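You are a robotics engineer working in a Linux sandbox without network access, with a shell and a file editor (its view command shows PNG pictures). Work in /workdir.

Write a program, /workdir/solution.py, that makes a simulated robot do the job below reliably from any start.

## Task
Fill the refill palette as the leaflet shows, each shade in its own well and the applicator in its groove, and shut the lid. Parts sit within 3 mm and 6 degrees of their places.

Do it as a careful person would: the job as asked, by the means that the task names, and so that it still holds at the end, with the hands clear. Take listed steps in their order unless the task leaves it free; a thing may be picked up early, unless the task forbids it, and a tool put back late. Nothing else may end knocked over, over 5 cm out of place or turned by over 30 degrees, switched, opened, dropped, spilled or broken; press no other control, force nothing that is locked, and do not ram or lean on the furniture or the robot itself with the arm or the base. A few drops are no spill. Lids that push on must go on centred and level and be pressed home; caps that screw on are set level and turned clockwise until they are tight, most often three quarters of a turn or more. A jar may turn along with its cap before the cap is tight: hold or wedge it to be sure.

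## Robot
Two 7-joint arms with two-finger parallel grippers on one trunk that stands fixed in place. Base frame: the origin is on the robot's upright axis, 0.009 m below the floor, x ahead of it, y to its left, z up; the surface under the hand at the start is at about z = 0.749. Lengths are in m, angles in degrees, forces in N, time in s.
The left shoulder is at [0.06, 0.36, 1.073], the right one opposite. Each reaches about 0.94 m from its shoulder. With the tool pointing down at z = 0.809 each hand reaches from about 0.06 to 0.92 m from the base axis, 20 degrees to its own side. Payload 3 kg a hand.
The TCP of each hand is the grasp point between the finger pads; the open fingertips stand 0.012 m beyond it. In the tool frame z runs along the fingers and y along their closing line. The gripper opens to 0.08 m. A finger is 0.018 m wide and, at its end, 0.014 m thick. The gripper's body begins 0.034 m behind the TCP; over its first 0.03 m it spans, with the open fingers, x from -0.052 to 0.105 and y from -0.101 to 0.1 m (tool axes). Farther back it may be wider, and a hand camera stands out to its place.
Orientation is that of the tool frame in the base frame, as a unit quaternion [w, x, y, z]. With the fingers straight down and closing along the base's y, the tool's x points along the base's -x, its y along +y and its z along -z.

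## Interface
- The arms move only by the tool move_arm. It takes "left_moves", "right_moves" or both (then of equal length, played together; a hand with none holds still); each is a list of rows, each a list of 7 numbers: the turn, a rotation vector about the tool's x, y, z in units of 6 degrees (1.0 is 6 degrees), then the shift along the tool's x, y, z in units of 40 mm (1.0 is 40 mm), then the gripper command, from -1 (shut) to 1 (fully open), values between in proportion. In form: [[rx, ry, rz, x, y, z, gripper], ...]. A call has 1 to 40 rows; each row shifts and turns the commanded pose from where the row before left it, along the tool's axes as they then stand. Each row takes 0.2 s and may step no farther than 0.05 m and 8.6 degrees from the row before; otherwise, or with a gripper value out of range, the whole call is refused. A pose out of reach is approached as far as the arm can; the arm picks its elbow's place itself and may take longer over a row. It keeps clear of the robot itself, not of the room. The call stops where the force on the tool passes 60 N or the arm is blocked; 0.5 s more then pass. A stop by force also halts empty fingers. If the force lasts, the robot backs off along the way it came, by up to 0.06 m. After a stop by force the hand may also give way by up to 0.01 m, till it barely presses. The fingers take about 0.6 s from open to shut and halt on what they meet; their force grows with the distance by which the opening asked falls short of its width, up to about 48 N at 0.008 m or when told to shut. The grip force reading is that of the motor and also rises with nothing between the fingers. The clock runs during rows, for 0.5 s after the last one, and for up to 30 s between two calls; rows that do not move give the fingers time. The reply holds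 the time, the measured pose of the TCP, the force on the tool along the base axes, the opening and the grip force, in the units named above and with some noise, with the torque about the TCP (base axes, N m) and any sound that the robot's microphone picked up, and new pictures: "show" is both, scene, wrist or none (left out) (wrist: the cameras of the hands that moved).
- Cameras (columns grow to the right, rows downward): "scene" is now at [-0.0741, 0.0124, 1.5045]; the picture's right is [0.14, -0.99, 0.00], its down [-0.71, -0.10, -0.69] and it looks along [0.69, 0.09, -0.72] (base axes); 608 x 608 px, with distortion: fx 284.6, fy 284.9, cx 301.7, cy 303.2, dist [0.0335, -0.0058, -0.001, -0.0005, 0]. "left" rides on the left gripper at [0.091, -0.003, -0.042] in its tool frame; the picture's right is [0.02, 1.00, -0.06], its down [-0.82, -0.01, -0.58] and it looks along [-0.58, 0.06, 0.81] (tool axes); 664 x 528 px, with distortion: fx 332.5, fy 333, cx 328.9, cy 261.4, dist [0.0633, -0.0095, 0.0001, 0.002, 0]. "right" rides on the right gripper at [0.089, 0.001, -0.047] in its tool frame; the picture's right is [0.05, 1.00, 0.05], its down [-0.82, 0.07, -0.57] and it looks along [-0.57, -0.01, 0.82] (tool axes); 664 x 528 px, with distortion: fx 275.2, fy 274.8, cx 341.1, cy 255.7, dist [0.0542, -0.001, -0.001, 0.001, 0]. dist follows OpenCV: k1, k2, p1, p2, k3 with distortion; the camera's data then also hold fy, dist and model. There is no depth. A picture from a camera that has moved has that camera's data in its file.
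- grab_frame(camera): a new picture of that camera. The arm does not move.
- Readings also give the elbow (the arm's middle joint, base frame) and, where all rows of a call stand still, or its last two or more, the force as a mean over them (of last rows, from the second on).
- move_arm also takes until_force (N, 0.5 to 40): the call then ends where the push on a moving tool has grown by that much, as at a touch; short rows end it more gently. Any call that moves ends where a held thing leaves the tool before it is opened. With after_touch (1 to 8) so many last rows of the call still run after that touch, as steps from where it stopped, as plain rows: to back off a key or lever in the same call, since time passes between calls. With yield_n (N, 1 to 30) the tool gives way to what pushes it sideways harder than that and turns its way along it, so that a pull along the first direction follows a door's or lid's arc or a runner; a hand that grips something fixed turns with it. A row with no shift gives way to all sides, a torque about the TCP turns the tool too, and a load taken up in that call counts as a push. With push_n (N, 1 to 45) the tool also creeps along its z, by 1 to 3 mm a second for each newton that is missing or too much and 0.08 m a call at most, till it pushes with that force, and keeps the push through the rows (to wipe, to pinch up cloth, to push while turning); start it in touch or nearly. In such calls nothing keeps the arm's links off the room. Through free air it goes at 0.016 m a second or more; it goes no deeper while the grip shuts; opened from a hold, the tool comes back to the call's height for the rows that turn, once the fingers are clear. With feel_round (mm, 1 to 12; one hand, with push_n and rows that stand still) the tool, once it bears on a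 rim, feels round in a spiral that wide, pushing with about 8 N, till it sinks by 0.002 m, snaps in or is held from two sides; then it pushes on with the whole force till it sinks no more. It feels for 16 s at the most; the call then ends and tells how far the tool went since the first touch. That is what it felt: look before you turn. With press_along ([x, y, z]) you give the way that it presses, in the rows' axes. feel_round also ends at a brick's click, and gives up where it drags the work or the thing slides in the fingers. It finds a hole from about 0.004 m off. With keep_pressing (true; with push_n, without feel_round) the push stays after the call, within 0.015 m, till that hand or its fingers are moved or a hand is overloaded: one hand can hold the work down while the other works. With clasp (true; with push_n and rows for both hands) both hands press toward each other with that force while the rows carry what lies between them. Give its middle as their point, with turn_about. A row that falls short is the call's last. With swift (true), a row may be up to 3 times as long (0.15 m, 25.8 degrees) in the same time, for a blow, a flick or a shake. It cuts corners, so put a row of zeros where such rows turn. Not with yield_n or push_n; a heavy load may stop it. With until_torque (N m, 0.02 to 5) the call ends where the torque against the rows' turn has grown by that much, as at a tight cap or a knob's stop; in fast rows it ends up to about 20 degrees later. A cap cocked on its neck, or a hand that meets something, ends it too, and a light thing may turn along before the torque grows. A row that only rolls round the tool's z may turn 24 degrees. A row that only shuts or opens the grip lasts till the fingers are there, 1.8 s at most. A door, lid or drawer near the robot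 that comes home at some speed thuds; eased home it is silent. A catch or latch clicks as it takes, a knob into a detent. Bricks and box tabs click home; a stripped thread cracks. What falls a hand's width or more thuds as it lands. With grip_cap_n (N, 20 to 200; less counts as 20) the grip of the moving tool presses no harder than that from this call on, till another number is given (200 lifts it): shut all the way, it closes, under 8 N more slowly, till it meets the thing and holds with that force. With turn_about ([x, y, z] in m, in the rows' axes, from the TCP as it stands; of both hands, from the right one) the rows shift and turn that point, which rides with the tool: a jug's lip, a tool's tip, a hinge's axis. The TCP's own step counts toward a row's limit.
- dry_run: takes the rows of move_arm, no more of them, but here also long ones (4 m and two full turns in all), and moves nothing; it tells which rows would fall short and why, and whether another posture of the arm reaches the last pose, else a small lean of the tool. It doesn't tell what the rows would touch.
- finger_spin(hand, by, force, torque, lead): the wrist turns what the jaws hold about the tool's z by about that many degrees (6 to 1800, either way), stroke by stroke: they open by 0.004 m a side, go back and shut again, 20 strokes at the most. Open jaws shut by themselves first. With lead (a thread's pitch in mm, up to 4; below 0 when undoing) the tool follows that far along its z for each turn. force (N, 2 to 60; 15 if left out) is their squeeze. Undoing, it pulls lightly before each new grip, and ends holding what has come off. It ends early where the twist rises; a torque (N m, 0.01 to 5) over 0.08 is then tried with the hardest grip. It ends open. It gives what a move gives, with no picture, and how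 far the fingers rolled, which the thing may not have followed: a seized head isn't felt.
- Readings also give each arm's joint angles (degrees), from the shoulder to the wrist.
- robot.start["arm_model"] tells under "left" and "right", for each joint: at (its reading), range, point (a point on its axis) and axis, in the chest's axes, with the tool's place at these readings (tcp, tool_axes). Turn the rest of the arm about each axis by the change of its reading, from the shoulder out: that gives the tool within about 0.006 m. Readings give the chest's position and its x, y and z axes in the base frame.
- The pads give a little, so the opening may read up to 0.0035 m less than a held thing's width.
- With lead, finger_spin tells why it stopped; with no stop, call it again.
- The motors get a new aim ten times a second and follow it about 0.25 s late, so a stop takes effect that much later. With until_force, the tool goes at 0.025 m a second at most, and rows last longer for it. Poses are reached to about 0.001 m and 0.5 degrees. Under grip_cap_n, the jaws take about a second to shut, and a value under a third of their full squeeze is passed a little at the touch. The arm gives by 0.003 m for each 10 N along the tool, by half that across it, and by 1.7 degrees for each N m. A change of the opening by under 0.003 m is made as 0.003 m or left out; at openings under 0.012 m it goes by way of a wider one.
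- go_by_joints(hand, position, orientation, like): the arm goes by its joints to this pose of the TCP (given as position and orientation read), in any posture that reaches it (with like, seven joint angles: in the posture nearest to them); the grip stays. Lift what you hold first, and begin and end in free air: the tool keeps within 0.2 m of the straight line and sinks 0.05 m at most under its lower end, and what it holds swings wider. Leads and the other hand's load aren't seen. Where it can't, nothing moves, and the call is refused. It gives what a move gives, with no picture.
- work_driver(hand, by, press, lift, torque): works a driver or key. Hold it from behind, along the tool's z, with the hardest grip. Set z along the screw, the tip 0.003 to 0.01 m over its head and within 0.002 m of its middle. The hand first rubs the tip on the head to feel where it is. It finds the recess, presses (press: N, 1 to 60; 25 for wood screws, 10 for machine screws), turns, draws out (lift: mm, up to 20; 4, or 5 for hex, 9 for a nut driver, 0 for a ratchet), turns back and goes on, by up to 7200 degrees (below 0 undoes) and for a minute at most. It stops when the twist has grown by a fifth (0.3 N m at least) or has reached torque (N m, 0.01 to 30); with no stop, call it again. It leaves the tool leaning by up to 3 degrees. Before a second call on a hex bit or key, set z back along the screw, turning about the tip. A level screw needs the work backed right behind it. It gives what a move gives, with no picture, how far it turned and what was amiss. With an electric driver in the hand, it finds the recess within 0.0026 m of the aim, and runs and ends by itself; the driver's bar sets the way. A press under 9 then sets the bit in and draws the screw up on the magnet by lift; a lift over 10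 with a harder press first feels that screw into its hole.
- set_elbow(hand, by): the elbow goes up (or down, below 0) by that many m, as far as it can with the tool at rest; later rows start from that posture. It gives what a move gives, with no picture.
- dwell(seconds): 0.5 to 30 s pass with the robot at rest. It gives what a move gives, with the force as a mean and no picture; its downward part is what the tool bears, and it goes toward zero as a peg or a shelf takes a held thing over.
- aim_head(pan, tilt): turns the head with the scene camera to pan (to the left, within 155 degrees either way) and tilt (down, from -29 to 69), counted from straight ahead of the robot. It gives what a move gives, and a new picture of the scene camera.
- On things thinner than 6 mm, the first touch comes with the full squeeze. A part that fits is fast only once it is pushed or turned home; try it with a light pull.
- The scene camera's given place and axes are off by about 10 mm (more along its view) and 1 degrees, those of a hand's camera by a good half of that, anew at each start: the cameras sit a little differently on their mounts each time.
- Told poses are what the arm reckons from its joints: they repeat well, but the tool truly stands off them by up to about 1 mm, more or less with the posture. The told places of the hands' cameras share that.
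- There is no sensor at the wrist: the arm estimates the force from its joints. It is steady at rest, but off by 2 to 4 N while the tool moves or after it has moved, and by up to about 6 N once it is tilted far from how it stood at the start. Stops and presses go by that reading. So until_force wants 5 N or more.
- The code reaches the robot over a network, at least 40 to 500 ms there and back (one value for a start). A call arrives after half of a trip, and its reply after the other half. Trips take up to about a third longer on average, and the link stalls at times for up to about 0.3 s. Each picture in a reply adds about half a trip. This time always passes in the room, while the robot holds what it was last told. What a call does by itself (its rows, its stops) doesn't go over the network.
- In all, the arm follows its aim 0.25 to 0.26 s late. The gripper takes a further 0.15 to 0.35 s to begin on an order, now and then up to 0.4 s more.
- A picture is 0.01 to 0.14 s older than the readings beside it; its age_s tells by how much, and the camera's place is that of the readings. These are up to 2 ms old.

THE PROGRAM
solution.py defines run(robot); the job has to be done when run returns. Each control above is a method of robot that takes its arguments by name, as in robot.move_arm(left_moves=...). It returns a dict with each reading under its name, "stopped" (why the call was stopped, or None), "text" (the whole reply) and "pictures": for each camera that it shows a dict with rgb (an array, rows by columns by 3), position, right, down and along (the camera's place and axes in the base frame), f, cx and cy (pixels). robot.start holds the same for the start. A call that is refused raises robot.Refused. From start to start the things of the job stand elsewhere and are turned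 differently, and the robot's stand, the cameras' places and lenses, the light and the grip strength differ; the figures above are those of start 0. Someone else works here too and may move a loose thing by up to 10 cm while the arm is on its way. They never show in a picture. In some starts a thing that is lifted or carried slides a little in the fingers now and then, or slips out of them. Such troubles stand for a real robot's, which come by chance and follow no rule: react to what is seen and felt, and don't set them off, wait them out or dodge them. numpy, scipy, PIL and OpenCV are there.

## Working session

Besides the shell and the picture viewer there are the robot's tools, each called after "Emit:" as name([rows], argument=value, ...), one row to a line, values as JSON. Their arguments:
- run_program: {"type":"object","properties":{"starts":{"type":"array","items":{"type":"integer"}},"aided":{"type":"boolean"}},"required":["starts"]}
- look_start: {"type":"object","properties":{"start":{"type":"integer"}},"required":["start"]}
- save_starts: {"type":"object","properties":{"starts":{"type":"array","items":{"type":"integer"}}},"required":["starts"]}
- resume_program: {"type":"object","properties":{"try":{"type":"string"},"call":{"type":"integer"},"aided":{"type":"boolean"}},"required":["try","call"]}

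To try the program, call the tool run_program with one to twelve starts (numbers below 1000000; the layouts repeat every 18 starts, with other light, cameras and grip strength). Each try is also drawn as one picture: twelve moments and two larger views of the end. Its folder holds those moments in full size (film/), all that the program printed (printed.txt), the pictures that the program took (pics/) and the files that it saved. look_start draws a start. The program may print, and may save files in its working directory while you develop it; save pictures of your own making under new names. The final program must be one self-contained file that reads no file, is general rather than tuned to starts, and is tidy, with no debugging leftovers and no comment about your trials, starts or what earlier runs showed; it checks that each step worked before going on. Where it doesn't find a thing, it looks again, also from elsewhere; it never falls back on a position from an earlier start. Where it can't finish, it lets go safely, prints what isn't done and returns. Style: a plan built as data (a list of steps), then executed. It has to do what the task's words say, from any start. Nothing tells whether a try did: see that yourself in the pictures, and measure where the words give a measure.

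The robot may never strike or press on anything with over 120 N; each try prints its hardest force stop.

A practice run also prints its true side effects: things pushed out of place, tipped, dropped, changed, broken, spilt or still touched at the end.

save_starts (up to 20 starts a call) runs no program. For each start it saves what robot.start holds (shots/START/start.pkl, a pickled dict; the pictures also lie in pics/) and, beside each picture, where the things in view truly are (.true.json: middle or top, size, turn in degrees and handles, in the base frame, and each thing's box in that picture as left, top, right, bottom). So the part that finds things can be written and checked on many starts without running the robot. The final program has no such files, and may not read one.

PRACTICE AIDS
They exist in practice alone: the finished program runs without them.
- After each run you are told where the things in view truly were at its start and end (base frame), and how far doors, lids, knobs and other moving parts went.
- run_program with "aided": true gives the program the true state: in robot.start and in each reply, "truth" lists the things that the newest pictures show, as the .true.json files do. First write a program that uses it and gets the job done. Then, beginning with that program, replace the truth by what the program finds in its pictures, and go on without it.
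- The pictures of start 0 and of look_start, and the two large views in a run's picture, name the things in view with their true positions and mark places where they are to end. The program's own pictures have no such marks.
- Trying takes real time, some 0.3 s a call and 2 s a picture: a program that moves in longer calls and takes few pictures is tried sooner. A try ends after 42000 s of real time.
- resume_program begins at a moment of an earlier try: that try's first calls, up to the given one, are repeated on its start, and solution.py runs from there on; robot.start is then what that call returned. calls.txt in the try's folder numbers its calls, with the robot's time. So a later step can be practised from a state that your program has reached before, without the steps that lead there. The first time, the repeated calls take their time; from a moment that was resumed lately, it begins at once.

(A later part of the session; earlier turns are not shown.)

Emit:
run_program(starts=[0,2,3,4,5,6,7,8,9], aided=true)

```text
start 0: the program ran to its end; ended at 157 s after 88 calls; force stops 0; side effects: none; picture: runs/010_start0/film.png
truly, at the start (base frame, m): refill palette middle [0.674, 0.0, 0.755], turned 6.0 degrees; eyeshadow refill middle [0.588, -0.184, 0.762], turned 170.0 degrees; eyeshadow refill middle [0.561, 0.355, 0.755], turned 33.0 degrees; eyeshadow refill middle [0.516, -0.183, 0.755], turned -45.0 degrees; eyeshadow refill middle [0.71, 0.136, 0.762], turned 112.0 degrees; eyeshadow refill middle [0.739, -0.205, 0.762], turned 10.0 degrees; eyeshadow refill middle [0.621, 0.27, 0.762], turned -91.0 degrees; eyeshadow refill middle [0.68, 0.22, 0.762], turned 112.0 degrees; eyeshadow refill middle [0.651, -0.256, 0.762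], turned 102.0 degrees; bronzer refill middle [0.801, 0.277, 0.755], turned 18.0 degrees; blush refill middle [0.666, -0.188, 0.762], turned -101.0 degrees; highlighter refill middle [0.586, 0.177, 0.762], turned -53.0 degrees; applicator middle [0.741, -0.291, 0.761], turned 72.0 degrees; shade board middle [0.646, -0.233, 0.752], turned -101.0 degrees; shade board middle [0.653, 0.214, 0.752], turned -109.0 degrees; refill palette lid middle [0.659, 0.132, 0.8], turned to 140.0 degrees (shut 0.0, open 140.0)
truly, at the end (base frame, m): refill palette middle [0.674, 0.0, 0.755], turned 6.0 degrees; eyeshadow refill middle [0.588, -0.184, 0.762], turned 170.0 degrees; eyeshadow refill middle [0.516, -0.183, 0.755], turned -45.0 degrees; eyeshadow refill middle [0.71, 0.136, 0.762], turned 112.0 degrees; eyeshadow refill middle [0.739, -0.205, 0.762], turned 10.0 degrees; eyeshadow refill middle [0.651, -0.256, 0.762], turned 102.0 degrees; bronzer refill middle [0.801, 0.277, 0.755], turned 18.0 degrees; blush refill middle [0.666, -0.188, 0.762], turned -101.0 degrees; applicator middle [0.741, -0.291, 0.761], turned 72.0 degrees
truly, parts that move: refill palette lid turns from 0 (shut) to 140 (open) degrees: 140 at the start, 140 to 140 on the way, 140 at the end
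leaflet True 12
touch left 0.7 [  0.       0.     -83.5926]
eyesh0 1.7s ('r', 0.5, 0); eyesh1 0.8s ('l', 3.8, 20); eyesh2 1.0s ('r', 1.4, 0); eyesh3 1.3s None; eyesh4 1.0s ('r', 0.2, 0); eyesh5 0.5s ('l', 0.5, 0); eyesh6 0.6s None; eyesh7 0.5s ('r', 0.3, 0); bronz0 0.1s ('l', 0.1, 0); blush1 0.2s ('r', 1.1, 0); highl2 0.1s None; appli0 0.3s ('r', 2.6, 0); touch right 0.5 [ 0.      0.     96.4074]

start 2: the program ran to its end; ended at 167 s after 100 calls; force stops 0; side effects: none; picture: runs/010_start2/film.png
truly, at the start (base frame, m): refill palette middle [0.603, -0.145, 0.75], turned -99.0 degrees; eyeshadow refill middle [0.759, -0.009, 0.756], turned -73.0 degrees; eyeshadow refill middle [0.577, 0.131, 0.756], turned 97.0 degrees; eyeshadow refill middle [0.488, -0.304, 0.753], turned -11.0 degrees; eyeshadow refill middle [0.56, -0.323, 0.756], turned 66.0 degrees; eyeshadow refill middle [0.561, -0.374, 0.756], turned 122.0 degrees; eyeshadow refill middle [0.704, 0.111, 0.756], turned -123.0 degrees; eyeshadow refill middle [0.658, -0.013, 0.75], turned -56.0 degrees; eyeshadow refill middle [0.685, -0.303, 0.756], turned 55.0 degrees; bronzer refill middle [0.61, -0.318, 0.756], turned 35.0 degrees; blush refill middle [0.755, 0.077, 0.756], turned 14.0 degrees; highlighter refill middle [0.648, 0.073, 0.756], turned -171.0 degrees; applicator middle [0.734, -0.427, 0.754], turned 3.0 degrees; shade board middle [0.676, 0.072, 0.747], turned -112.0 degrees; shade board middle [0.597, -0.366, 0.747], turned -83.0 degrees; refill palette lid middle [0.728, -0.165, 0.792], turned to 140.0 degrees (shut 0.0, open 140.0)
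truly, at the end (base frame, m): refill palette middle [0.604, -0.145, 0.75], turned -99.0 degrees; eyeshadow refill middle [0.759, -0.009, 0.756], turned -73.0 degrees; eyeshadow refill middle [0.577, 0.131, 0.756], turned 97.0 degrees; eyeshadow refill middle [0.478, -0.23, 0.75], turned -7.0 degrees; eyeshadow refill middle [0.56, -0.323, 0.756], turned 66.0 degrees; eyeshadow refill middle [0.561, -0.374, 0.756], turned 122.0 degrees; eyeshadow refill middle [0.704, 0.111, 0.756], turned -123.0 degrees; eyeshadow refill middle [0.658, -0.013, 0.75], turned -56.0 degrees; eyeshadow refill middle [0.685, -0.303, 0.756], turned 55.0 degrees; bronzer refill middle [0.61, -0.318, 0.756], turned 35.0 degrees; blush refill middle [0.755, 0.077, 0.756], turned 14.0 degrees; highlighter refill middle [0.648, 0.073, 0.756], turned -171.0 degrees; applicator middle [0.734, -0.427, 0.754], turned 3.0 degrees; shade board middle [0.597, -0.366, 0.747], turned -83.0 degrees
truly, parts that move: refill palette lid turns from 0 (shut) to 140 (open) degrees: 140 at the start, 140 to 140 on the way, 140 at the end
leaflet True 12
touch left 0.6 [ 0.      0.     -8.9892]
eyesh0 0.6s ('l', 2.2, 9); eyesh1 1.4s ('r', 0.4, 0); eyesh2 1.2s ('r', 1.0, 9); eyesh3 1.5s ('r', 0.8, 0); eyesh4 0.9s ('r', 0.8, 0); eyesh5 1.2s ('l', 0.2, 0); eyesh6 2.1s ('l', 0.1, 0); eyesh7 0.5s ('r', 2.0, 9); bronz0 0.1s ('r', 0.6, 0); blush1 0.1s ('l', 0.8, 0); highl2 0.3s ('l', 0.8, 0); appli0 0.4s ('r', 1.6, 0); touch right -0.1 [ 0.      0.     -8.9892]

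start 3: the program ran to its end; ended at 181 s after 104 calls; force stops 0; side effects: none; picture: runs/010_start3/film.png
truly, at the start (base frame, m): refill palette middle [0.679, 0.056, 0.754], turned -101.0 degrees; eyeshadow refill middle [0.531, -0.13, 0.754], turned 161.0 degrees; eyeshadow refill middle [0.601, -0.247, 0.761], turned 166.0 degrees; eyeshadow refill middle [0.772, 0.227, 0.761], turned 50.0 degrees; eyeshadow refill middle [0.848, 0.254, 0.761], turned 104.0 degrees; eyeshadow refill middle [0.683, 0.199, 0.754], turned 117.0 degrees; eyeshadow refill middle [0.786, -0.124, 0.754], turned 138.0 degrees; eyeshadow refill middle [0.57, -0.056, 0.754], turned -80.0 degrees; eyeshadow refill middle [0.662, 0.347, 0.761], turned -35.0 degrees; highlighter refill middle [0.707, -0.109, 0.754], turned -9.0 degrees; blush refill middle [0.739, 0.267, 0.761], turned 87.0 degrees; bronzer refill middle [0.604, 0.202, 0.754], turned -89.0 degrees; applicator middle [0.726, -0.215, 0.76], turned -117.0 degrees; shade board middle [0.674, -0.198, 0.752], turned -96.0 degrees; shade board middle [0.752, 0.277, 0.752], turned -107.0 degrees
truly, at the end (base frame, m): refill palette middle [0.68, 0.057, 0.754], turned -101.0 degrees; eyeshadow refill middle [0.531, -0.13, 0.754], turned 161.0 degrees; eyeshadow refill middle [0.601, -0.247, 0.761], turned 166.0 degrees; eyeshadow refill middle [0.772, 0.227, 0.761], turned 50.0 degrees; eyeshadow refill middle [0.848, 0.254, 0.761], turned 104.0 degrees; eyeshadow refill middle [0.683, 0.199, 0.754], turned 117.0 degrees; eyeshadow refill middle [0.57, -0.056, 0.754], turned -80.0 degrees; eyeshadow refill middle [0.662, 0.347, 0.761], turned -35.0 degrees; highlighter refill middle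 [0.707, -0.109, 0.754], turned -9.0 degrees; blush refill middle [0.739, 0.267, 0.761], turned 87.0 degrees; bronzer refill middle [0.604, 0.202, 0.754], turned -89.0 degrees; applicator middle [0.726, -0.215, 0.76], turned -117.0 degrees
truly, parts that move: refill palette lid turns from 0 (shut) to 140 (open) degrees: 140 at the start, 140 to 140 on the way, 140 at the end
leaflet True 12
touch left 0.4 [  0.       0.     -10.7995]
eyesh0 0.9s ('l', 0.3, 0); eyesh1 0.6s ('l', 2.5, 9); eyesh2 0.5s ('l', 0.2, 0); eyesh3 0.8s ('l', 1.2, 9); eyesh4 0.9s ('l', 0.1, 0); eyesh5 0.9s ('r', 2.4, 9); eyesh6 1.9s ('l', 0.2, 0); eyesh7 1.3s ('l', 0.1, 0); highl0 0.3s ('r', 1.7, 0); blush1 0.2s ('l', 0.2, 0); bronz2 0.1s ('l', 0.2, 0); appli0 1.0s ('r', 0.7, 0); touch right 0.2 [  0.       0.     -10.7995]

start 4: the program ran to its end; ended at 185 s after 102 calls; force stops 0; side effects: none; picture: runs/010_start4/film.png
truly, at the start (base frame, m): refill palette middle [0.625, 0.044, 0.75], turned -74.0 degrees; eyeshadow refill middle [0.61, 0.316, 0.753], turned -93.0 degrees; eyeshadow refill middle [0.546, 0.324, 0.75], turned 15.0 degrees; eyeshadow refill middle [0.587, -0.191, 0.756], turned -42.0 degrees; eyeshadow refill middle [0.581, -0.118, 0.756], turned 167.0 degrees; eyeshadow refill middle [0.717, 0.204, 0.756], turned 52.0 degrees; eyeshadow refill middle [0.533, 0.148, 0.756], turned 107.0 degrees; eyeshadow refill middle [0.772, -0.181, 0.756], turned 145.0 degrees; eyeshadow refill middle [0.744, -0.216, 0.756], turned -102.0 degrees; bronzer refill middle [0.523, 0.232, 0.756], turned 91.0 degrees; blush refill middle [0.664, 0.208, 0.756], turned 13.0 degrees; highlighter refill middle [0.785, -0.109, 0.756], turned -84.0 degrees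; applicator middle [0.625, -0.188, 0.756], turned -155.0 degrees; shade board middle [0.631, 0.239, 0.747], turned -74.0 degrees; refill palette lid middle [0.748, 0.079, 0.793], turned to 140.0 degrees (shut 0.0, open 140.0); shade board middle [0.698, -0.156, 0.747], turned -80.0 degrees
truly, at the end (base frame, m): refill palette middle [0.625, 0.044, 0.75], turned -74.0 degrees; eyeshadow refill middle [0.61, 0.316, 0.753], turned -93.0 degrees; eyeshadow refill middle [0.546, 0.324, 0.75], turned 15.0 degrees; eyeshadow refill middle [0.587, -0.191, 0.756], turned -42.0 degrees; eyeshadow refill middle [0.581, -0.118, 0.756], turned 167.0 degrees; eyeshadow refill middle [0.717, 0.204, 0.756], turned 52.0 degrees; eyeshadow refill middle [0.533, 0.148, 0.756], turned 107.0 degrees; eyeshadow refill middle [0.772, -0.181, 0.756], turned 145.0 degrees; eyeshadow refill middle [0.744, -0.216, 0.756], turned -102.0 degrees; bronzer refill middle [0.523, 0.232, 0.756], turned 91.0 degrees; blush refill middle [0.664, 0.208, 0.756], turned 13.0 degrees; highlighter refill middle [0.785, -0.109, 0.756], turned -84.0 degrees; applicator middle [0.625, -0.188, 0.756], turned -155.0 degrees
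truly, parts that move: refill palette lid turns from 0 (shut) to 140 (open) degrees: 140 at the start, 140 to 140 on the way, 140 at the end
leaflet True 12
touch left 0.6 [ 0.      0.     15.9454]
eyesh0 0.6s ('l', 0.1, 0); eyesh1 0.6s ('l', 1.0, 0); eyesh2 1.6s ('r', 0.2, 0); eyesh3 1.0s ('r', 0.3, 0); eyesh4 0.5s ('l', 6.5, 20); eyesh5 2.4s ('l', 0.5, 0); eyesh6 0.8s ('r', 0.2, 0); eyesh7 1.2s ('r', 0.2, 0); bronz0 0.4s ('r', 0.5, 0); blush1 0.4s ('l', 3.5, 9); highl2 0.1s ('r', 1.2, 0); appli0 0.5s ('r', 1.7, 0); touch right 0.7 [ 0.      0.     15.9454]

start 5: the program ran to its end; ended at 198 s after 104 calls; force stops 0; side effects: none; picture: runs/010_start5/film.png
truly, at the start (base frame, m): refill palette middle [0.699, 0.092, 0.749], turned -90.0 degrees; eyeshadow refill middle [0.624, -0.13, 0.754], turned -179.0 degrees; eyeshadow refill middle [0.714, 0.344, 0.754], turned -95.0 degrees; eyeshadow refill middle [0.687, -0.034, 0.752], turned 116.0 degrees; eyeshadow refill middle [0.799, 0.286, 0.754], turned 58.0 degrees; eyeshadow refill middle [0.804, -0.075, 0.754], turned 84.0 degrees; eyeshadow refill middle [0.638, 0.407, 0.754], turned 164.0 degrees; eyeshadow refill middle [0.767, 0.227, 0.749], turned 139.0 degrees; eyeshadow refill middle [0.834, -0.182, 0.754], turned -109.0 degrees; bronzer refill middle [0.697, 0.383, 0.754], turned 80.0 degrees; blush refill middle [0.634, 0.23, 0.749], turned -68.0 degrees; highlighter refill middle [0.656, -0.065, 0.754], turned -104.0 degrees; applicator middle [0.784, -0.171, 0.754], turned -42.0 degrees; shade board middle [0.723, 0.331, 0.745], turned -103.0 degrees; shade board middle [0.737, -0.115, 0.745], turned -94.0 degrees; refill palette lid middle [0.835, 0.091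, 0.795], turned to 140.0 degrees (shut 0.0, open 140.0)
truly, at the end (base frame, m): refill palette middle [0.7, 0.092, 0.749], turned -90.0 degrees; eyeshadow refill middle [0.624, -0.13, 0.754], turned -179.0 degrees; eyeshadow refill middle [0.687, -0.034, 0.752], turned 116.0 degrees; eyeshadow refill middle [0.804, -0.075, 0.754], turned 84.0 degrees; eyeshadow refill middle [0.834, -0.182, 0.754], turned -109.0 degrees; highlighter refill middle [0.656, -0.065, 0.754], turned -104.0 degrees; applicator middle [0.784, -0.171, 0.754], turned -42.0 degrees
truly, parts that move: refill palette lid turns from 0 (shut) to 140 (open) degrees: 140 at the start, 140 to 140 on the way, 140 at the end
leaflet True 12
touch left 0.7 [ 0.      0.     -0.2953]
eyesh0 0.9s ('l', 0.2, 0); eyesh1 0.5s ('l', 0.2, 0); eyesh2 1.6s ('l', 1.4, 0); eyesh3 0.8s ('l', 0.9, 0); eyesh4 0.5s ('r', 4.1, 20); eyesh5 0.8s ('l', 0.0, 0); eyesh6 1.3s ('l', 0.1, 0); eyesh7 0.4s ('r', 1.3, 9); bronz0 0.2s ('l', 0.5, 0); blush1 0.1s ('l', 0.4, 0); highl2 0.1s ('l', 0.4, 0); appli0 0.2s ('r', 1.3, 0); touch right -0.1 [ 0.      0.     -0.2953]

start 6: the program ran to its end; ended at 167 s after 104 calls; force stops 0; side effects: none; picture: runs/010_start6/film.png
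truly, at the start (base frame, m): refill palette middle [0.646, 0.025, 0.741], turned -92.0 degrees; eyeshadow refill middle [0.601, 0.274, 0.746], turned -102.0 degrees; eyeshadow refill middle [0.728, 0.206, 0.746], turned -42.0 degrees; eyeshadow refill middle [0.604, -0.195, 0.746], turned 95.0 degrees; eyeshadow refill middle [0.679, -0.194, 0.746], turned 152.0 degrees; eyeshadow refill middle [0.634, -0.129, 0.746], turned -177.0 degrees; eyeshadow refill middle [0.633, -0.233, 0.746], turned 134.0 degrees; eyeshadow refill middle [0.777, 0.222, 0.746], turned 10.0 degrees; eyeshadow refill middle [0.701, 0.328, 0.741], turned 94.0 degrees; bronzer refill middle [0.68, 0.185, 0.746], turned -60.0 degrees; blush refill middle [0.716, -0.129, 0.746], turned 132.0 degrees; highlighter refill middle [0.763, 0.281, 0.746], turned -117.0 degrees; applicator middle [0.744, -0.282, 0.746], turned 149.0 degrees; shade board middle [0.692, 0.234, 0.738], turned -88.0 degrees; shade board middle [0.695, -0.197, 0.738], turned -103.0 degrees; refill palette lid middle [0.77, 0.021, 0.782], turned to 140.0 degrees (shut 0.0, open 140.0)
truly, at the end (base frame, m): refill palette middle [0.647, 0.025, 0.741], turned -92.0 degrees; eyeshadow refill middle [0.728, 0.206, 0.746], turned -42.0 degrees; eyeshadow refill middle [0.604, -0.195, 0.746], turned 95.0 degrees; eyeshadow refill middle [0.679, -0.194, 0.746], turned 152.0 degrees; eyeshadow refill middle [0.634, -0.129, 0.746], turned -177.0 degrees; eyeshadow refill middle [0.633, -0.233, 0.746], turned 134.0 degrees; eyeshadow refill middle [0.777, 0.222, 0.746], turned 10.0 degrees; eyeshadow refill middle [0.701, 0.328, 0.741], turned 94.0 degrees; bronzer refill middle [0.68, 0.185, 0.746], turned -60.0 degrees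; blush refill middle [0.716, -0.129, 0.746], turned 132.0 degrees; highlighter refill middle [0.763, 0.281, 0.746], turned -117.0 degrees; applicator middle [0.744, -0.282, 0.746], turned 149.0 degrees
truly, parts that move: refill palette lid turns from 0 (shut) to 140 (open) degrees: 140 at the start, 140 to 140 on the way, 140 at the end
leaflet True 12
touch left 0.6 [ 0.      0.     -1.9525]
eyesh0 0.9s ('l', 0.2, 0); eyesh1 1.4s ('l', 0.2, 0); eyesh2 0.9s ('r', 0.2, 0); eyesh3 1.2s ('r', 0.2, 0); eyesh4 2.0s ('l', 0.2, 0); eyesh5 0.8s ('r', 0.2, 0); eyesh6 0.5s ('l', 0.3, 0); eyesh7 1.3s ('l', 0.1, 0); bronz0 0.1s ('l', 0.4, 0); blush1 0.1s ('r', 0.8, 0); highl2 0.1s ('l', 0.6, 0); appli0 0.3s ('r', 1.0, 0); touch right 0.5 [ 0.      0.     -1.9525]

start 7: the program ran to its end; ended at 164 s after 98 calls; force stops 0; side effects: none; picture: runs/010_start7/film.png
truly, at the start (base frame, m): refill palette middle [0.621, 0.04, 0.745], turned -75.0 degrees; eyeshadow refill middle [0.777, -0.243, 0.745], turned 166.0 degrees; eyeshadow refill middle [0.637, 0.205, 0.751], turned 27.0 degrees; eyeshadow refill middle [0.592, -0.158, 0.751], turned -52.0 degrees; eyeshadow refill middle [0.532, -0.177, 0.745], turned 74.0 degrees; eyeshadow refill middle [0.519, 0.213, 0.751], turned -92.0 degrees; eyeshadow refill middle [0.782, 0.294, 0.745], turned 92.0 degrees; eyeshadow refill middle [0.655, -0.089, 0.751], turned 139.0 degrees; eyeshadow refill middle [0.519, 0.273, 0.751], turned -104.0 degrees; highlighter refill middle [0.727, -0.131, 0.751], turned -163.0 degrees; blush refill middle [0.547, 0.198, 0.751], turned 166.0 degrees; bronzer refill middle [0.685, 0.3, 0.751], turned 89.0 degrees; applicator middle [0.758, -0.161, 0.75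], turned -30.0 degrees; shade board middle [0.621, 0.237, 0.742], turned -91.0 degrees; refill palette lid middle [0.744, 0.072, 0.788], turned to 140.0 degrees (shut 0.0, open 140.0); shade board middle [0.694, -0.142, 0.742], turned -77.0 degrees
truly, at the end (base frame, m): refill palette middle [0.621, 0.039, 0.745], turned -75.0 degrees; eyeshadow refill middle [0.777, -0.243, 0.745], turned 166.0 degrees; eyeshadow refill middle [0.637, 0.205, 0.751], turned 27.0 degrees; eyeshadow refill middle [0.592, -0.158, 0.751], turned -52.0 degrees; eyeshadow refill middle [0.532, -0.177, 0.745], turned 74.0 degrees; eyeshadow refill middle [0.782, 0.294, 0.745], turned 92.0 degrees; eyeshadow refill middle [0.655, -0.089, 0.751], turned 139.0 degrees; highlighter refill middle [0.727, -0.131, 0.751], turned -163.0 degrees; bronzer refill middle [0.685, 0.3, 0.751], turned 89.0 degrees; applicator middle [0.758, -0.161, 0.75], turned -30.0 degrees
truly, parts that move: refill palette lid turns from 0 (shut) to 140 (open) degrees: 140 at the start, 140 to 140 on the way, 140 at the end
leaflet True 12
touch left 0.3 [ 0.      0.     14.5002]
eyesh0 0.7s ('r', 0.2, 0); eyesh1 1.2s ('l', 0.1, 0); eyesh2 1.9s ('r', 0.2, 0); eyesh3 1.1s ('l', 0.6, 0); eyesh4 1.6s ('r', 1.1, 0); eyesh5 0.8s ('l', 0.1, 0); eyesh6 1.7s ('r', 0.2, 0); eyesh7 1.5s ('l', 1.0, 9); highl0 0.1s ('r', 0.9, 0); blush1 0.1s ('l', 1.1, 0); bronz2 0.1s ('l', 0.5, 0); appli0 0.2s ('r', 0.8, 0); touch right 0.2 [ 0.      0.     14.5002]

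start 8: the program ran to its end; ended at 184 s after 102 calls; force stops 0; side effects: none; picture: runs/010_start8/film.png
truly, at the start (base frame, m): refill palette middle [0.657, -0.069, 0.756], turned 71.0 degrees; eyeshadow refill middle [0.768, 0.193, 0.761], turned 144.0 degrees; eyeshadow refill middle [0.649, 0.251, 0.756], turned 133.0 degrees; eyeshadow refill middle [0.639, -0.212, 0.761], turned -16.0 degrees; eyeshadow refill middle [0.705, 0.107, 0.761], turned -5.0 degrees; eyeshadow refill middle [0.552, -0.245, 0.761], turned -29.0 degrees; eyeshadow refill middle [0.763, -0.258, 0.761], turned 160.0 degrees; eyeshadow refill middle [0.778, -0.317, 0.756], turned 0.0 degrees; eyeshadow refill middle [0.684, 0.155, 0.761], turned -48.0 degrees; bronzer refill middle [0.612, 0.163, 0.761], turned -114.0 degrees; blush refill middle [0.818, 0.149, 0.761], turned -149.0 degrees; highlighter refill middle [0.717, -0.238, 0.761], turned -137.0 degrees; applicator middle [0.676, -0.344, 0.761], turned 65.0 degrees; refill palette lid middle [0.529, -0.025, 0.802], turned to 140.0 degrees (shut 0.0, open 140.0); shade board middle [0.639, -0.267, 0.752], turned -106.0 degrees; shade board middle [0.724, 0.147, 0.752], turned -87.0 degrees
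truly, at the end (base frame, m): refill palette middle [0.657, -0.069, 0.756], turned 71.0 degrees; eyeshadow refill middle [0.749, 0.127, 0.762], turned 143.0 degrees; eyeshadow refill middle [0.639, -0.212, 0.761], turned -16.0 degrees; eyeshadow refill middle [0.705, 0.107, 0.762], turned -5.0 degrees; eyeshadow refill middle [0.552, -0.245, 0.761], turned -29.0 degrees; eyeshadow refill middle [0.763, -0.258, 0.761], turned 160.0 degrees; eyeshadow refill middle [0.778, -0.317, 0.756], turned 0.0 degrees; blush refill middle [0.818, 0.149, 0.762], turned -149.0 degrees; highlighter refill middle [0.717, -0.238, 0.761], turned -137.0 degrees; applicator middle [0.676, -0.344, 0.761], turned 65.0 degrees; shade board middle [0.639, -0.267, 0.752], turned -106.0 degrees
truly, parts that move: refill palette lid turns from 0 (shut) to 140 (open) degrees: 140 at the start, 140 to 140 on the way, 140 at the end
leaflet True 12
touch left 1.2 [   0.        0.     -198.8119]
eyesh0 0.6s ('l', 2.0, 0); eyesh1 0.6s ('l', 1.3, 0); eyesh2 0.9s ('r', 1.4, 0); eyesh3 1.6s ('l', 1.1, 0); eyesh4 1.4s ('r', 0.7, 0); eyesh5 0.6s ('r', 0.2, 0); eyesh6 0.8s ('r', 0.3, 0); eyesh7 2.1s ('l', 0.1, 0); bronz0 0.2s ('l', 2.9, 9); blush1 0.1s ('l', 1.8, 9); highl2 0.2s ('r', 1.2, 0); appli0 0.3s ('r', 0.6, 0); touch right 0.3 [  0.       0.     161.1881]

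start 9: the program ran to its end; ended at 216 s after 96 calls; force stops 0; side effects: none; picture: runs/010_start9/film.png
truly, at the start (base frame, m): refill palette middle [0.585, 0.049, 0.751], turned -72.0 degrees; eyeshadow refill middle [0.634, -0.123, 0.757], turned -168.0 degrees; eyeshadow refill middle [0.722, -0.128, 0.757], turned 44.0 degrees; eyeshadow refill middle [0.785, -0.194, 0.757], turned 154.0 degrees; eyeshadow refill middle [0.566, -0.164, 0.757], turned -66.0 degrees; eyeshadow refill middle [0.619, 0.207, 0.757], turned 117.0 degrees; eyeshadow refill middle [0.507, 0.284, 0.757], turned 100.0 degrees; eyeshadow refill middle [0.515, 0.203, 0.757], turned -66.0 degrees; eyeshadow refill middle [0.726, 0.262, 0.757], turned 79.0 degrees; bronzer refill middle [0.575, 0.276, 0.757], turned -97.0 degrees; blush refill middle [0.726, 0.296, 0.757], turned -161.0 degrees; highlighter refill middle [0.767, -0.05, 0.751], turned 74.0 degrees; applicator middle [0.749, -0.182, 0.756], turned -154.0 degrees; shade board middle [0.686, -0.154, 0.748], turned -84.0 degrees; shade board middle [0.614, 0.251, 0.748], turned -97.0 degrees; refill palette lid middle [0.703, 0.087, 0.793], turned to 140.0 degrees (shut 0.0, open 140.0)
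truly, at the end (base frame, m): refill palette middle [0.585, 0.049, 0.751], turned -72.0 degrees; eyeshadow refill middle [0.634, -0.123, 0.757], turned -168.0 degrees; eyeshadow refill middle [0.722, -0.128, 0.757], turned 44.0 degrees; eyeshadow refill middle [0.785, -0.194, 0.757], turned 154.0 degrees; eyeshadow refill middle [0.566, -0.164, 0.757], turned -66.0 degrees; eyeshadow refill middle [0.619, 0.207, 0.757], turned 117.0 degrees; eyeshadow refill middle [0.726, 0.262, 0.757], turned 79.0 degrees; blush refill middle [0.726, 0.296, 0.757], turned -161.0 degrees; highlighter refill middle [0.767, -0.05, 0.751], turned 74.0 degrees; applicator middle [0.749, -0.182, 0.756], turned -154.0 degrees; shade board middle [0.614, 0.251, 0.748], turned -97.0 degrees
truly, parts that move: refill palette lid turns from 0 (shut) to 140 (open) degrees: 140 at the start, 140 to 140 on the way, 140 at the end
leaflet True 12
touch left 0.4 [ 0.      0.     18.1275]
eyesh0 1.9s ('r', 0.2, 0); eyesh1 1.8s ('r', 1.0, 0); eyesh2 0.8s ('r', 0.2, 0); eyesh3 1.5s ('r', 0.2, 0); eyesh4 1.3s ('l', 0.2, 0); eyesh5 2.1s ('l', 1.0, 9); eyesh6 1.0s ('r', 0.3, 0); eyesh7 0.7s ('l', 1.9, 9); bronz0 0.1s ('l', 0.6, 0); blush1 0.1s ('l', 8.5, 9); highl2 0.1s None; appli0 0.3s ('r', 1.7, 0); touch right 0.8 [ 0.      0.     18.1275]
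```

Emit:
run_program(starts=[10,11,12,13,14,15,16,17], aided=true)

```text
start 10: the program ran to its end; ended at 194 s after 100 calls; force stops 0; side effects: none; picture: runs/011_start10/film.png
truly, at the start (base frame, m): refill palette middle [0.644, -0.031, 0.754], turned -70.0 degrees; eyeshadow refill middle [0.572, -0.232, 0.758], turned 5.0 degrees; eyeshadow refill middle [0.564, 0.179, 0.76], turned -89.0 degrees; eyeshadow refill middle [0.687, 0.146, 0.76], turned -168.0 degrees; eyeshadow refill middle [0.651, 0.256, 0.76], turned 160.0 degrees; eyeshadow refill middle [0.642, -0.278, 0.76], turned 123.0 degrees; eyeshadow refill middle [0.638, -0.21, 0.76], turned 42.0 degrees; eyeshadow refill middle [0.774, -0.26, 0.76], turned -162.0 degrees; eyeshadow refill middle [0.74, 0.148, 0.76], turned 161.0 degrees; highlighter refill middle [0.789, -0.138, 0.754], turned 176.0 degrees; blush refill middle [0.559, 0.104, 0.754], turned -137.0 degrees; bronzer refill middle [0.604, 0.275, 0.76], turned -168.0 degrees; applicator middle [0.759, -0.3, 0.759], turned -159.0 degrees; shade board middle [0.669, 0.21, 0.751], turned -106.0 degrees; refill palette lid middle [0.763, 0.012, 0.797], turned to 140.0 degrees (shut 0.0, open 140.0); shade board middle [0.706, -0.247, 0.751], turned -83.0 degrees
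truly, at the end (base frame, m): refill palette middle [0.641, -0.036, 0.754], turned -66.0 degrees; eyeshadow refill middle [0.572, -0.232, 0.758], turned 5.0 degrees; eyeshadow refill middle [0.687, 0.146, 0.76], turned -168.0 degrees; eyeshadow refill middle [0.651, 0.256, 0.76], turned 160.0 degrees; eyeshadow refill middle [0.642, -0.278, 0.76], turned 123.0 degrees; eyeshadow refill middle [0.638, -0.21, 0.76], turned 42.0 degrees; eyeshadow refill middle [0.774, -0.26, 0.76], turned -162.0 degrees; highlighter refill middle [0.789, -0.138, 0.754], turned 176.0 degrees; blush refill middle [0.559, 0.104, 0.754], turned -137.0 degrees; bronzer refill middle [0.604, 0.275, 0.76], turned -168.0 degrees; applicator middle [0.759, -0.3, 0.759], turned -159.0 degrees
truly, parts that move: refill palette lid turns from 0 (shut) to 140 (open) degrees: 140 at the start, 140 to 140 on the way, 140 at the end
leaflet True 12
touch left 0.1 [ 0.      0.     19.8469]
eyesh0 0.8s ('r', 0.4, 0); eyesh1 1.0s ('r', 0.3, 0); eyesh2 0.7s ('l', 1.1, 0); eyesh3 0.6s ('l', 1.2, 0); eyesh4 0.6s ('r', 0.2, 0); eyesh5 0.7s ('r', 0.2, 0); eyesh6 0.6s ('r', 0.2, 0); eyesh7 0.5s ('l', 4.8, 9); highl0 0.1s ('r', 1.4, 0); blush1 0.1s ('r', 0.9, 0); bronz2 0.1s ('l', 0.8, 0); appli0 0.3s ('r', 1.6, 0); touch right 0.6 [ 0.      0.     19.8469]

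start 11: the program ran to its end; ended at 163 s after 96 calls; force stops 0; side effects: none; picture: runs/011_start11/film.png
truly, at the start (base frame, m): refill palette middle [0.593, 0.057, 0.744], turned -93.0 degrees; eyeshadow refill middle [0.649, 0.254, 0.75], turned 24.0 degrees; eyeshadow refill middle [0.509, 0.324, 0.75], turned -127.0 degrees; eyeshadow refill middle [0.702, 0.318, 0.75], turned 48.0 degrees; eyeshadow refill middle [0.511, -0.189, 0.75], turned -86.0 degrees; eyeshadow refill middle [0.756, -0.072, 0.744], turned 24.0 degrees; eyeshadow refill middle [0.613, -0.173, 0.75], turned -49.0 degrees; eyeshadow refill middle [0.669, 0.208, 0.75], turned -102.0 degrees; eyeshadow refill middle [0.524, -0.132, 0.75], turned -121.0 degrees; bronzer refill middle [0.578, 0.211, 0.75], turned 36.0 degrees; blush refill middle [0.682, -0.13, 0.75], turned 131.0 degrees; highlighter refill middle [0.65, 0.303, 0.75], turned -22.0 degrees; applicator middle [0.691, -0.227, 0.749], turned 143.0 degrees; shade board middle [0.614, 0.265, 0.74], turned -85.0 degrees; shade board middle [0.635, -0.172, 0.74], turned -91.0 degrees; refill palette lid middle [0.733, 0.05, 0.791], turned to 140.0 degrees (shut 0.0, open 140.0)
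truly, at the end (base frame, m): refill palette middle [0.593, 0.057, 0.744], turned -93.0 degrees; eyeshadow refill middle [0.649, 0.254, 0.75], turned 24.0 degrees; eyeshadow refill middle [0.509, 0.324, 0.75], turned -127.0 degrees; eyeshadow refill middle [0.702, 0.318, 0.75], turned 48.0 degrees; eyeshadow refill middle [0.511, -0.189, 0.75], turned -86.0 degrees; eyeshadow refill middle [0.756, -0.072, 0.744], turned 24.0 degrees; eyeshadow refill middle [0.613, -0.173, 0.75], turned -49.0 degrees; eyeshadow refill middle [0.669, 0.208, 0.75], turned -102.0 degrees; eyeshadow refill middle [0.524, -0.132, 0.75], turned -121.0 degrees; bronzer refill middle [0.578, 0.211, 0.75], turned 36.0 degrees; blush refill middle [0.682, -0.13, 0.75], turned 131.0 degrees; highlighter refill middle [0.65, 0.303, 0.75], turned -22.0 degrees; applicator middle [0.691, -0.227, 0.749], turned 143.0 degrees; shade board middle [0.614, 0.265, 0.74], turned -85.0 degrees
truly, parts that move: refill palette lid turns from 0 (shut) to 140 (open) degrees: 140 at the start, 140 to 140 on the way, 140 at the end
leaflet True 12
touch left 0.5 [ 0.      0.     -2.8768]
eyesh0 0.6s ('l', 0.6, 0); eyesh1 0.9s ('l', 1.3, 9); eyesh2 0.8s ('l', 0.2, 0); eyesh3 1.0s ('l', 0.3, 0); eyesh4 0.5s None; eyesh5 1.0s ('r', 0.2, 0); eyesh6 0.6s ('l', 0.1, 0); eyesh7 1.0s ('l', 0.2, 0); bronz0 0.1s ('l', 0.9, 0); blush1 0.1s ('r', 0.9, 0); highl2 0.1s ('l', 1.4, 0); appli0 0.2s ('r', 1.0, 0); touch right 1.1 [ 0.      0.     -2.8768]

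start 12: the program ran to its end; ended at 149 s after 94 calls; force stops 0; side effects: none; picture: runs/011_start12/film.png
truly, at the start (base frame, m): refill palette middle [0.652, -0.038, 0.739], turned -92.0 degrees; eyeshadow refill middle [0.706, -0.176, 0.744], turned 103.0 degrees; eyeshadow refill middle [0.551, 0.227, 0.739], turned 143.0 degrees; eyeshadow refill middle [0.669, 0.262, 0.744], turned -126.0 degrees; eyeshadow refill middle [0.878, -0.113, 0.739], turned -13.0 degrees; eyeshadow refill middle [0.869, -0.195, 0.744], turned -146.0 degrees; eyeshadow refill middle [0.817, 0.182, 0.744], turned -8.0 degrees; eyeshadow refill middle [0.643, 0.117, 0.739], turned -47.0 degrees; eyeshadow refill middle [0.83, -0.251, 0.744], turned -44.0 degrees; bronzer refill middle [0.803, 0.252, 0.744], turned -58.0 degrees; blush refill middle [0.769, -0.166, 0.744], turned -136.0 degrees; highlighter refill middle [0.71, 0.196, 0.744], turned -6.0 degrees; applicator middle [0.766, -0.249, 0.744], turned -159.0 degrees; shade board middle [0.775, -0.227, 0.735], turned -80.0 degrees; refill palette lid middle [0.784, -0.043, 0.783], turned to 140.0 degrees (shut 0.0, open 140.0); shade board middle [0.711, 0.207, 0.735], turned -91.0 degrees
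truly, at the end (base frame, m): refill palette middle [0.653, -0.039, 0.739], turned -92.0 degrees; eyeshadow refill middle [0.706, -0.176, 0.744], turned 103.0 degrees; eyeshadow refill middle [0.669, 0.262, 0.744], turned -126.0 degrees; eyeshadow refill middle [0.878, -0.113, 0.739], turned -13.0 degrees; eyeshadow refill middle [0.817, 0.182, 0.744], turned -8.0 degrees; eyeshadow refill middle [0.643, 0.117, 0.739], turned -47.0 degrees; bronzer refill middle [0.803, 0.252, 0.744], turned -58.0 degrees; blush refill middle [0.769, -0.166, 0.744], turned -136.0 degrees; highlighter refill middle [0.71, 0.196, 0.744], turned -6.0 degrees; applicator middle [0.766, -0.249, 0.744], turned -159.0 degrees
truly, parts that move: refill palette lid turns from 0 (shut) to 140 (open) degrees: 140 at the start, 140 to 140 on the way, 140 at the end
leaflet True 12
touch left 0.4 [ 0.      0.     -2.1324]
eyesh0 0.6s ('r', 0.4, 0); eyesh1 1.0s ('l', 0.9, 0); eyesh2 0.6s ('l', 0.2, 0); eyesh3 0.1s None; eyesh4 0.1s None; eyesh5 0.5s ('l', 1.0, 9); eyesh6 0.9s ('l', 0.1, 0); eyesh7 0.4s ('r', 1.5, 9); bronz0 0.1s ('l', 0.6, 0); blush1 0.1s None; highl2 0.2s ('l', 1.1, 0); appli0 0.5s ('r', 1.8, 0); touch right -0.0 [ 0.      0.     -2.1324]

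start 13: the program ran to its end; ended at 156 s after 96 calls; force stops 0; side effects: none; picture: runs/011_start13/film.png
truly, at the start (base frame, m): refill palette middle [0.669, 0.025, 0.742], turned -87.0 degrees; eyeshadow refill middle [0.573, -0.125, 0.742], turned 96.0 degrees; eyeshadow refill middle [0.612, 0.319, 0.742], turned 177.0 degrees; eyeshadow refill middle [0.814, 0.15, 0.742], turned -103.0 degrees; eyeshadow refill middle [0.79, 0.259, 0.747], turned -63.0 degrees; eyeshadow refill middle [0.749, 0.296, 0.747], turned -177.0 degrees; eyeshadow refill middle [0.836, -0.165, 0.747], turned -43.0 degrees; eyeshadow refill middle [0.708, -0.114, 0.747], turned 82.0 degrees; eyeshadow refill middle [0.803, -0.1, 0.747], turned -105.0 degrees; highlighter refill middle [0.645, -0.125, 0.747], turned 47.0 degrees; blush refill middle [0.621, 0.185, 0.747], turned 44.0 degrees; bronzer refill middle [0.69, 0.254, 0.747], turned -48.0 degrees; applicator middle [0.616, -0.216, 0.747], turned 136.0 degrees; shade board middle [0.712, 0.247, 0.739], turned -84.0 degrees; refill palette lid middle [0.796, 0.031, 0.785], turned to 140.0 degrees (shut 0.0, open 140.0); shade board middle [0.726, -0.16, 0.739], turned -89.0 degrees
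truly, at the end (base frame, m): refill palette middle [0.669, 0.025, 0.742], turned -87.0 degrees; eyeshadow refill middle [0.573, -0.125, 0.742], turned 96.0 degrees; eyeshadow refill middle [0.612, 0.319, 0.742], turned 177.0 degrees; eyeshadow refill middle [0.814, 0.15, 0.742], turned -103.0 degrees; eyeshadow refill middle [0.79, 0.259, 0.747], turned -63.0 degrees; eyeshadow refill middle [0.749, 0.296, 0.747], turned -177.0 degrees; eyeshadow refill middle [0.708, -0.114, 0.747], turned 82.0 degrees; eyeshadow refill middle [0.803, -0.1, 0.747], turned -105.0 degrees; highlighter refill middle [0.645, -0.125, 0.747], turned 47.0 degrees; blush refill middle [0.621, 0.185, 0.747], turned 44.0 degrees; bronzer refill middle [0.69, 0.254, 0.747], turned -48.0 degrees; applicator middle [0.616, -0.216, 0.747], turned 136.0 degrees
truly, parts that move: refill palette lid turns from 0 (shut) to 140 (open) degrees: 140 at the start, 140 to 140 on the way, 140 at the end
leaflet True 12
touch left 0.4 [0.     0.     2.8466]
eyesh0 0.8s ('l', 0.3, 0); eyesh1 0.4s ('l', 0.1, 0); eyesh2 0.3s None; eyesh3 0.4s ('l', 0.4, 0); eyesh4 0.5s ('l', 0.1, 0); eyesh5 0.3s ('r', 2.2, 9); eyesh6 0.8s ('r', 0.2, 0); eyesh7 0.2s ('r', 5.6, 20); highl0 0.1s ('r', 0.7, 0); blush1 0.1s ('l', 0.8, 0); bronz2 0.1s ('l', 0.3, 0); appli0 0.3s ('r', 0.7, 0); touch right 0.6 [0.     0.     2.8466]

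start 14: the program ran to its end; ended at 207 s after 100 calls; force stops 0; side effects: none; picture: runs/011_start14/film.png
truly, at the start (base frame, m): refill palette middle [0.68, -0.085, 0.75], turned -67.0 degrees; eyeshadow refill middle [0.728, 0.218, 0.756], turned 105.0 degrees; eyeshadow refill middle [0.846, -0.191, 0.756], turned -114.0 degrees; eyeshadow refill middle [0.732, -0.281, 0.756], turned 81.0 degrees; eyeshadow refill middle [0.616, -0.214, 0.75], turned 146.0 degrees; eyeshadow refill middle [0.554, 0.119, 0.756], turned -7.0 degrees; eyeshadow refill middle [0.796, 0.115, 0.75], turned 7.0 degrees; eyeshadow refill middle [0.658, -0.286, 0.756], turned 50.0 degrees; eyeshadow refill middle [0.634, 0.062, 0.756], turned 119.0 degrees; bronzer refill middle [0.766, 0.249, 0.756], turned -96.0 degrees; blush refill middle [0.72, 0.11, 0.756], turned -156.0 degrees; highlighter refill middle [0.766, -0.231, 0.756], turned -154.0 degrees; applicator middle [0.825, -0.273, 0.755], turned 109.0 degrees; shade board middle [0.675, 0.146, 0.747], turned -59.0 degrees; shade board middle [0.75, -0.274, 0.747], turned -64.0 degrees; refill palette lid middle [0.804, -0.031, 0.796], turned to 140.0 degrees (shut 0.0, open 140.0)
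truly, at the end (base frame, m): refill palette middle [0.68, -0.085, 0.75], turned -67.0 degrees; eyeshadow refill middle [0.728, 0.218, 0.756], turned 105.0 degrees; eyeshadow refill middle [0.846, -0.191, 0.756], turned -114.0 degrees; eyeshadow refill middle [0.732, -0.281, 0.756], turned 81.0 degrees; eyeshadow refill middle [0.616, -0.214, 0.75], turned 146.0 degrees; eyeshadow refill middle [0.796, 0.115, 0.75], turned 7.0 degrees; eyeshadow refill middle [0.658, -0.286, 0.756], turned 50.0 degrees; eyeshadow refill middle [0.634, 0.062, 0.756], turned 119.0 degrees; bronzer refill middle [0.766, 0.249, 0.756], turned -96.0 degrees; blush refill middle [0.72, 0.11, 0.756], turned -156.0 degrees; highlighter refill middle [0.766, -0.231, 0.756], turned -154.0 degrees; applicator middle [0.825, -0.273, 0.755], turned 109.0 degrees
truly, parts that move: refill palette lid turns from 0 (shut) to 140 (open) degrees: 140 at the start, 140 to 140 on the way, 140 at the end
leaflet True 12
touch left 0.6 [ 0.      0.     23.3556]
eyesh0 0.5s ('l', 0.2, 0); eyesh1 0.2s ('r', 3.0, 9); eyesh2 0.5s ('r', 0.2, 0); eyesh3 0.6s ('r', 0.2, 0); eyesh4 0.9s ('l', 0.2, 0); eyesh5 0.3s None; eyesh6 0.5s ('r', 0.1, 0); eyesh7 1.1s ('r', 0.2, 0); bronz0 0.1s ('l', 0.7, 0); blush1 0.1s ('l', 1.3, 0); highl2 0.1s ('r', 0.9, 0); appli0 0.2s ('r', 0.2, 0); touch right 0.6 [ 0.      0.     23.3556]

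start 15: the program ran to its end; ended at 172 s after 102 calls; force stops 0; side effects: none; picture: runs/011_start15/film.png
truly, at the start (base frame, m): refill palette middle [0.634, 0.143, 0.742], turned 82.0 degrees; eyeshadow refill middle [0.656, -0.121, 0.748], turned -11.0 degrees; eyeshadow refill middle [0.713, 0.518, 0.742], turned -143.0 degrees; eyeshadow refill middle [0.724, -0.125, 0.748], turned -5.0 degrees; eyeshadow refill middle [0.778, 0.309, 0.748], turned -21.0 degrees; eyeshadow refill middle [0.797, 0.241, 0.742], turned 144.0 degrees; eyeshadow refill middle [0.664, 0.011, 0.742], turned -27.0 degrees; eyeshadow refill middle [0.597, 0.016, 0.742], turned -47.0 degrees; eyeshadow refill middle [0.859, 0.228, 0.742], turned 160.0 degrees; highlighter refill middle [0.737, -0.038, 0.748], turned 166.0 degrees; blush refill middle [0.656, 0.29, 0.748], turned 95.0 degrees; bronzer refill middle [0.908, 0.383, 0.742], turned 170.0 degrees; applicator middle [0.768, -0.151, 0.747], turned 25.0 degrees; refill palette lid middle [0.508, 0.16, 0.785], turned to 140.0 degrees (shut 0.0, open 140.0); shade board middle [0.663, -0.086, 0.739], turned -101.0 degrees; shade board middle [0.74, 0.354, 0.739], turned -88.0 degrees
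truly, at the end (base frame, m): refill palette middle [0.634, 0.142, 0.742], turned 82.0 degrees; eyeshadow refill middle [0.656, -0.121, 0.748], turned -11.0 degrees; eyeshadow refill middle [0.724, -0.125, 0.748], turned -5.0 degrees; eyeshadow refill middle [0.778, 0.309, 0.748], turned -21.0 degrees; eyeshadow refill middle [0.797, 0.241, 0.742], turned 144.0 degrees; eyeshadow refill middle [0.664, 0.011, 0.742], turned -27.0 degrees; eyeshadow refill middle [0.597, 0.016, 0.742], turned -47.0 degrees; eyeshadow refill middle [0.859, 0.228, 0.742], turned 160.0 degrees; highlighter refill middle [0.737, -0.038, 0.748], turned 166.0 degrees; blush refill middle [0.656, 0.29, 0.748], turned 95.0 degrees; applicator middle [0.768, -0.151, 0.747], turned 25.0 degrees; refill palette lid middle [0.509, 0.16, 0.785], turned to 140.0 degrees (shut 0.0, open 140.0)
truly, parts that move: refill palette lid turns from 0 (shut) to 140 (open) degrees: 140 at the start, 140 to 140 on the way, 140 at the end
leaflet True 12
touch left -0.2 [   0.        0.     -187.6366]
eyesh0 0.9s ('r', 1.2, 0); eyesh1 0.5s ('l', 2.1, 0); eyesh2 0.8s ('r', 1.6, 0); eyesh3 0.5s ('l', 1.3, 0); eyesh4 0.5s ('l', 0.1, 0); eyesh5 0.9s ('l', 0.1, 0); eyesh6 0.9s ('l', 0.4, 0); eyesh7 0.2s ('l', 3.5, 9); highl0 0.1s ('r', 1.1, 0); blush1 0.1s ('l', 0.6, 0); bronz2 0.0s None; appli0 0.4s ('r', 9.5, 27); touch right -0.0 [  0.       0.     172.3634]

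start 16: the program ran to its end; ended at 181 s after 92 calls; force stops 0; side effects: none; picture: runs/011_start16/film.png
truly, at the start (base frame, m): refill palette middle [0.605, -0.219, 0.746], turned -111.0 degrees; eyeshadow refill middle [0.674, -0.051, 0.752], turned -109.0 degrees; eyeshadow refill middle [0.709, -0.425, 0.752], turned -36.0 degrees; eyeshadow refill middle [0.575, -0.451, 0.752], turned 140.0 degrees; eyeshadow refill middle [0.498, -0.439, 0.752], turned 26.0 degrees; eyeshadow refill middle [0.73, -0.034, 0.752], turned -162.0 degrees; eyeshadow refill middle [0.637, 0.065, 0.752], turned -148.0 degrees; eyeshadow refill middle [0.611, -0.381, 0.752], turned 57.0 degrees; eyeshadow refill middle [0.792, 0.043, 0.752], turned 160.0 degrees; bronzer refill middle [0.732, 0.081, 0.752], turned 173.0 degrees; blush refill middle [0.838, -0.016, 0.752], turned 45.0 degrees; highlighter refill middle [0.676, -0.404, 0.752], turned 68.0 degrees; applicator middle [0.754, -0.476, 0.749], turned -118.0 degrees; shade board middle [0.617, -0.418, 0.743], turned -94.0 degrees; refill palette lid middle [0.724, -0.264, 0.789], turned to 140.0 degrees (shut 0.0, open 140.0); shade board middle [0.73, 0.013, 0.743], turned -91.0 degrees
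truly, at the end (base frame, m): refill palette middle [0.605, -0.219, 0.746], turned -111.0 degrees; eyeshadow refill middle [0.674, -0.051, 0.752], turned -109.0 degrees; eyeshadow refill middle [0.709, -0.425, 0.752], turned -36.0 degrees; eyeshadow refill middle [0.575, -0.451, 0.752], turned 140.0 degrees; eyeshadow refill middle [0.498, -0.439, 0.752], turned 26.0 degrees; eyeshadow refill middle [0.73, -0.034, 0.752], turned -162.0 degrees; eyeshadow refill middle [0.637, 0.065, 0.752], turned -148.0 degrees; eyeshadow refill middle [0.611, -0.381, 0.752], turned 57.0 degrees; eyeshadow refill middle [0.792, 0.043, 0.752], turned 160.0 degrees; bronzer refill middle [0.732, 0.081, 0.752], turned 173.0 degrees; blush refill middle [0.838, -0.016, 0.752], turned 45.0 degrees; highlighter refill middle [0.676, -0.404, 0.752], turned 68.0 degrees; applicator middle [0.754, -0.476, 0.749], turned -118.0 degrees; shade board middle [0.617, -0.418, 0.743], turned -94.0 degrees
truly, parts that move: refill palette lid turns from 0 (shut) to 140 (open) degrees: 140 at the start, 140 to 140 on the way, 140 at the end
leaflet True 12
touch left 0.3 [  0.       0.     -20.7416]
eyesh0 0.9s ('r', 0.4, 0); eyesh1 0.4s ('r', 8.1, 20); eyesh2 0.5s ('r', 0.5, 0); eyesh3 0.4s ('r', 1.1, 9); eyesh4 0.7s ('r', 0.2, 0); eyesh5 0.8s ('r', 0.2, 0); eyesh6 0.7s ('r', 0.1, 0); eyesh7 0.3s ('l', 3.6, 9); bronz0 0.1s ('l', 1.1, 0); blush1 0.0s None; highl2 0.2s None; appli0 0.4s ('r', 0.7, 0); touch right 0.1 [  0.       0.     -20.7416]

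start 17: the program ran to its end; ended at 165 s after 96 calls; force stops 0; side effects: none; picture: runs/011_start17/film.png
truly, at the start (base frame, m): refill palette middle [0.658, 0.126, 0.747], turned -93.0 degrees; eyeshadow refill middle [0.746, -0.142, 0.753], turned -64.0 degrees; eyeshadow refill middle [0.53, 0.435, 0.747], turned 71.0 degrees; eyeshadow refill middle [0.719, 0.403, 0.753], turned 138.0 degrees; eyeshadow refill middle [0.645, -0.167, 0.753], turned -145.0 degrees; eyeshadow refill middle [0.55, 0.314, 0.753], turned 127.0 degrees; eyeshadow refill middle [0.574, -0.024, 0.747], turned 104.0 degrees; eyeshadow refill middle [0.762, 0.337, 0.753], turned -84.0 degrees; eyeshadow refill middle [0.825, -0.089, 0.753], turned 69.0 degrees; highlighter refill middle [0.779, 0.288, 0.753], turned 112.0 degrees; blush refill middle [0.651, 0.275, 0.753], turned 44.0 degrees; bronzer refill middle [0.704, -0.055, 0.753], turned 170.0 degrees; applicator middle [0.807, -0.153, 0.752], turned -157.0 degrees; shade board middle [0.713, -0.105, 0.744], turned -95.0 degrees; shade board middle [0.659, 0.334, 0.744], turned -85.0 degrees; refill palette lid middle [0.792, 0.12, 0.793], turned to 140.0 degrees (shut 0.0, open 140.0)
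truly, at the end (base frame, m): refill palette middle [0.659, 0.127, 0.747], turned -93.0 degrees; eyeshadow refill middle [0.746, -0.142, 0.753], turned -64.0 degrees; eyeshadow refill middle [0.645, -0.167, 0.753], turned -145.0 degrees; eyeshadow refill middle [0.55, 0.314, 0.753], turned 127.0 degrees; eyeshadow refill middle [0.762, 0.337, 0.753], turned -84.0 degrees; eyeshadow refill middle [0.825, -0.089, 0.753], turned 69.0 degrees; highlighter refill middle [0.779, 0.288, 0.753], turned 112.0 degrees; blush refill middle [0.651, 0.275, 0.753], turned 44.0 degrees; bronzer refill middle [0.618, -0.073, 0.753], turned 172.0 degrees; applicator middle [0.807, -0.153, 0.752], turned -157.0 degrees; shade board middle [0.659, 0.334, 0.744], turned -85.0 degrees
truly, parts that move: refill palette lid turns from 0 (shut) to 140 (open) degrees: 140 at the start, 140 to 140 on the way, 140 at the end
leaflet True 12
touch left 0.4 [ 0.   0.  -2.5]
eyesh0 0.3s ('r', 9.6, 28); eyesh1 0.4s ('l', 0.9, 9); eyesh2 0.6s ('l', 0.1, 0); eyesh3 1.0s ('r', 0.7, 0); eyesh4 0.5s ('l', 0.8, 0); eyesh5 0.9s ('l', 0.2, 0); eyesh6 0.8s ('l', 0.1, 0); eyesh7 0.2s ('r', 2.9, 9); highl0 0.1s ('l', 3.7, 9); blush1 0.1s ('l', 0.6, 0); bronz2 0.1s ('r', 1.4, 0); appli0 0.2s ('r', 2.4, 0); touch right 0.1 [ 0.   0.  -2.5]
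```

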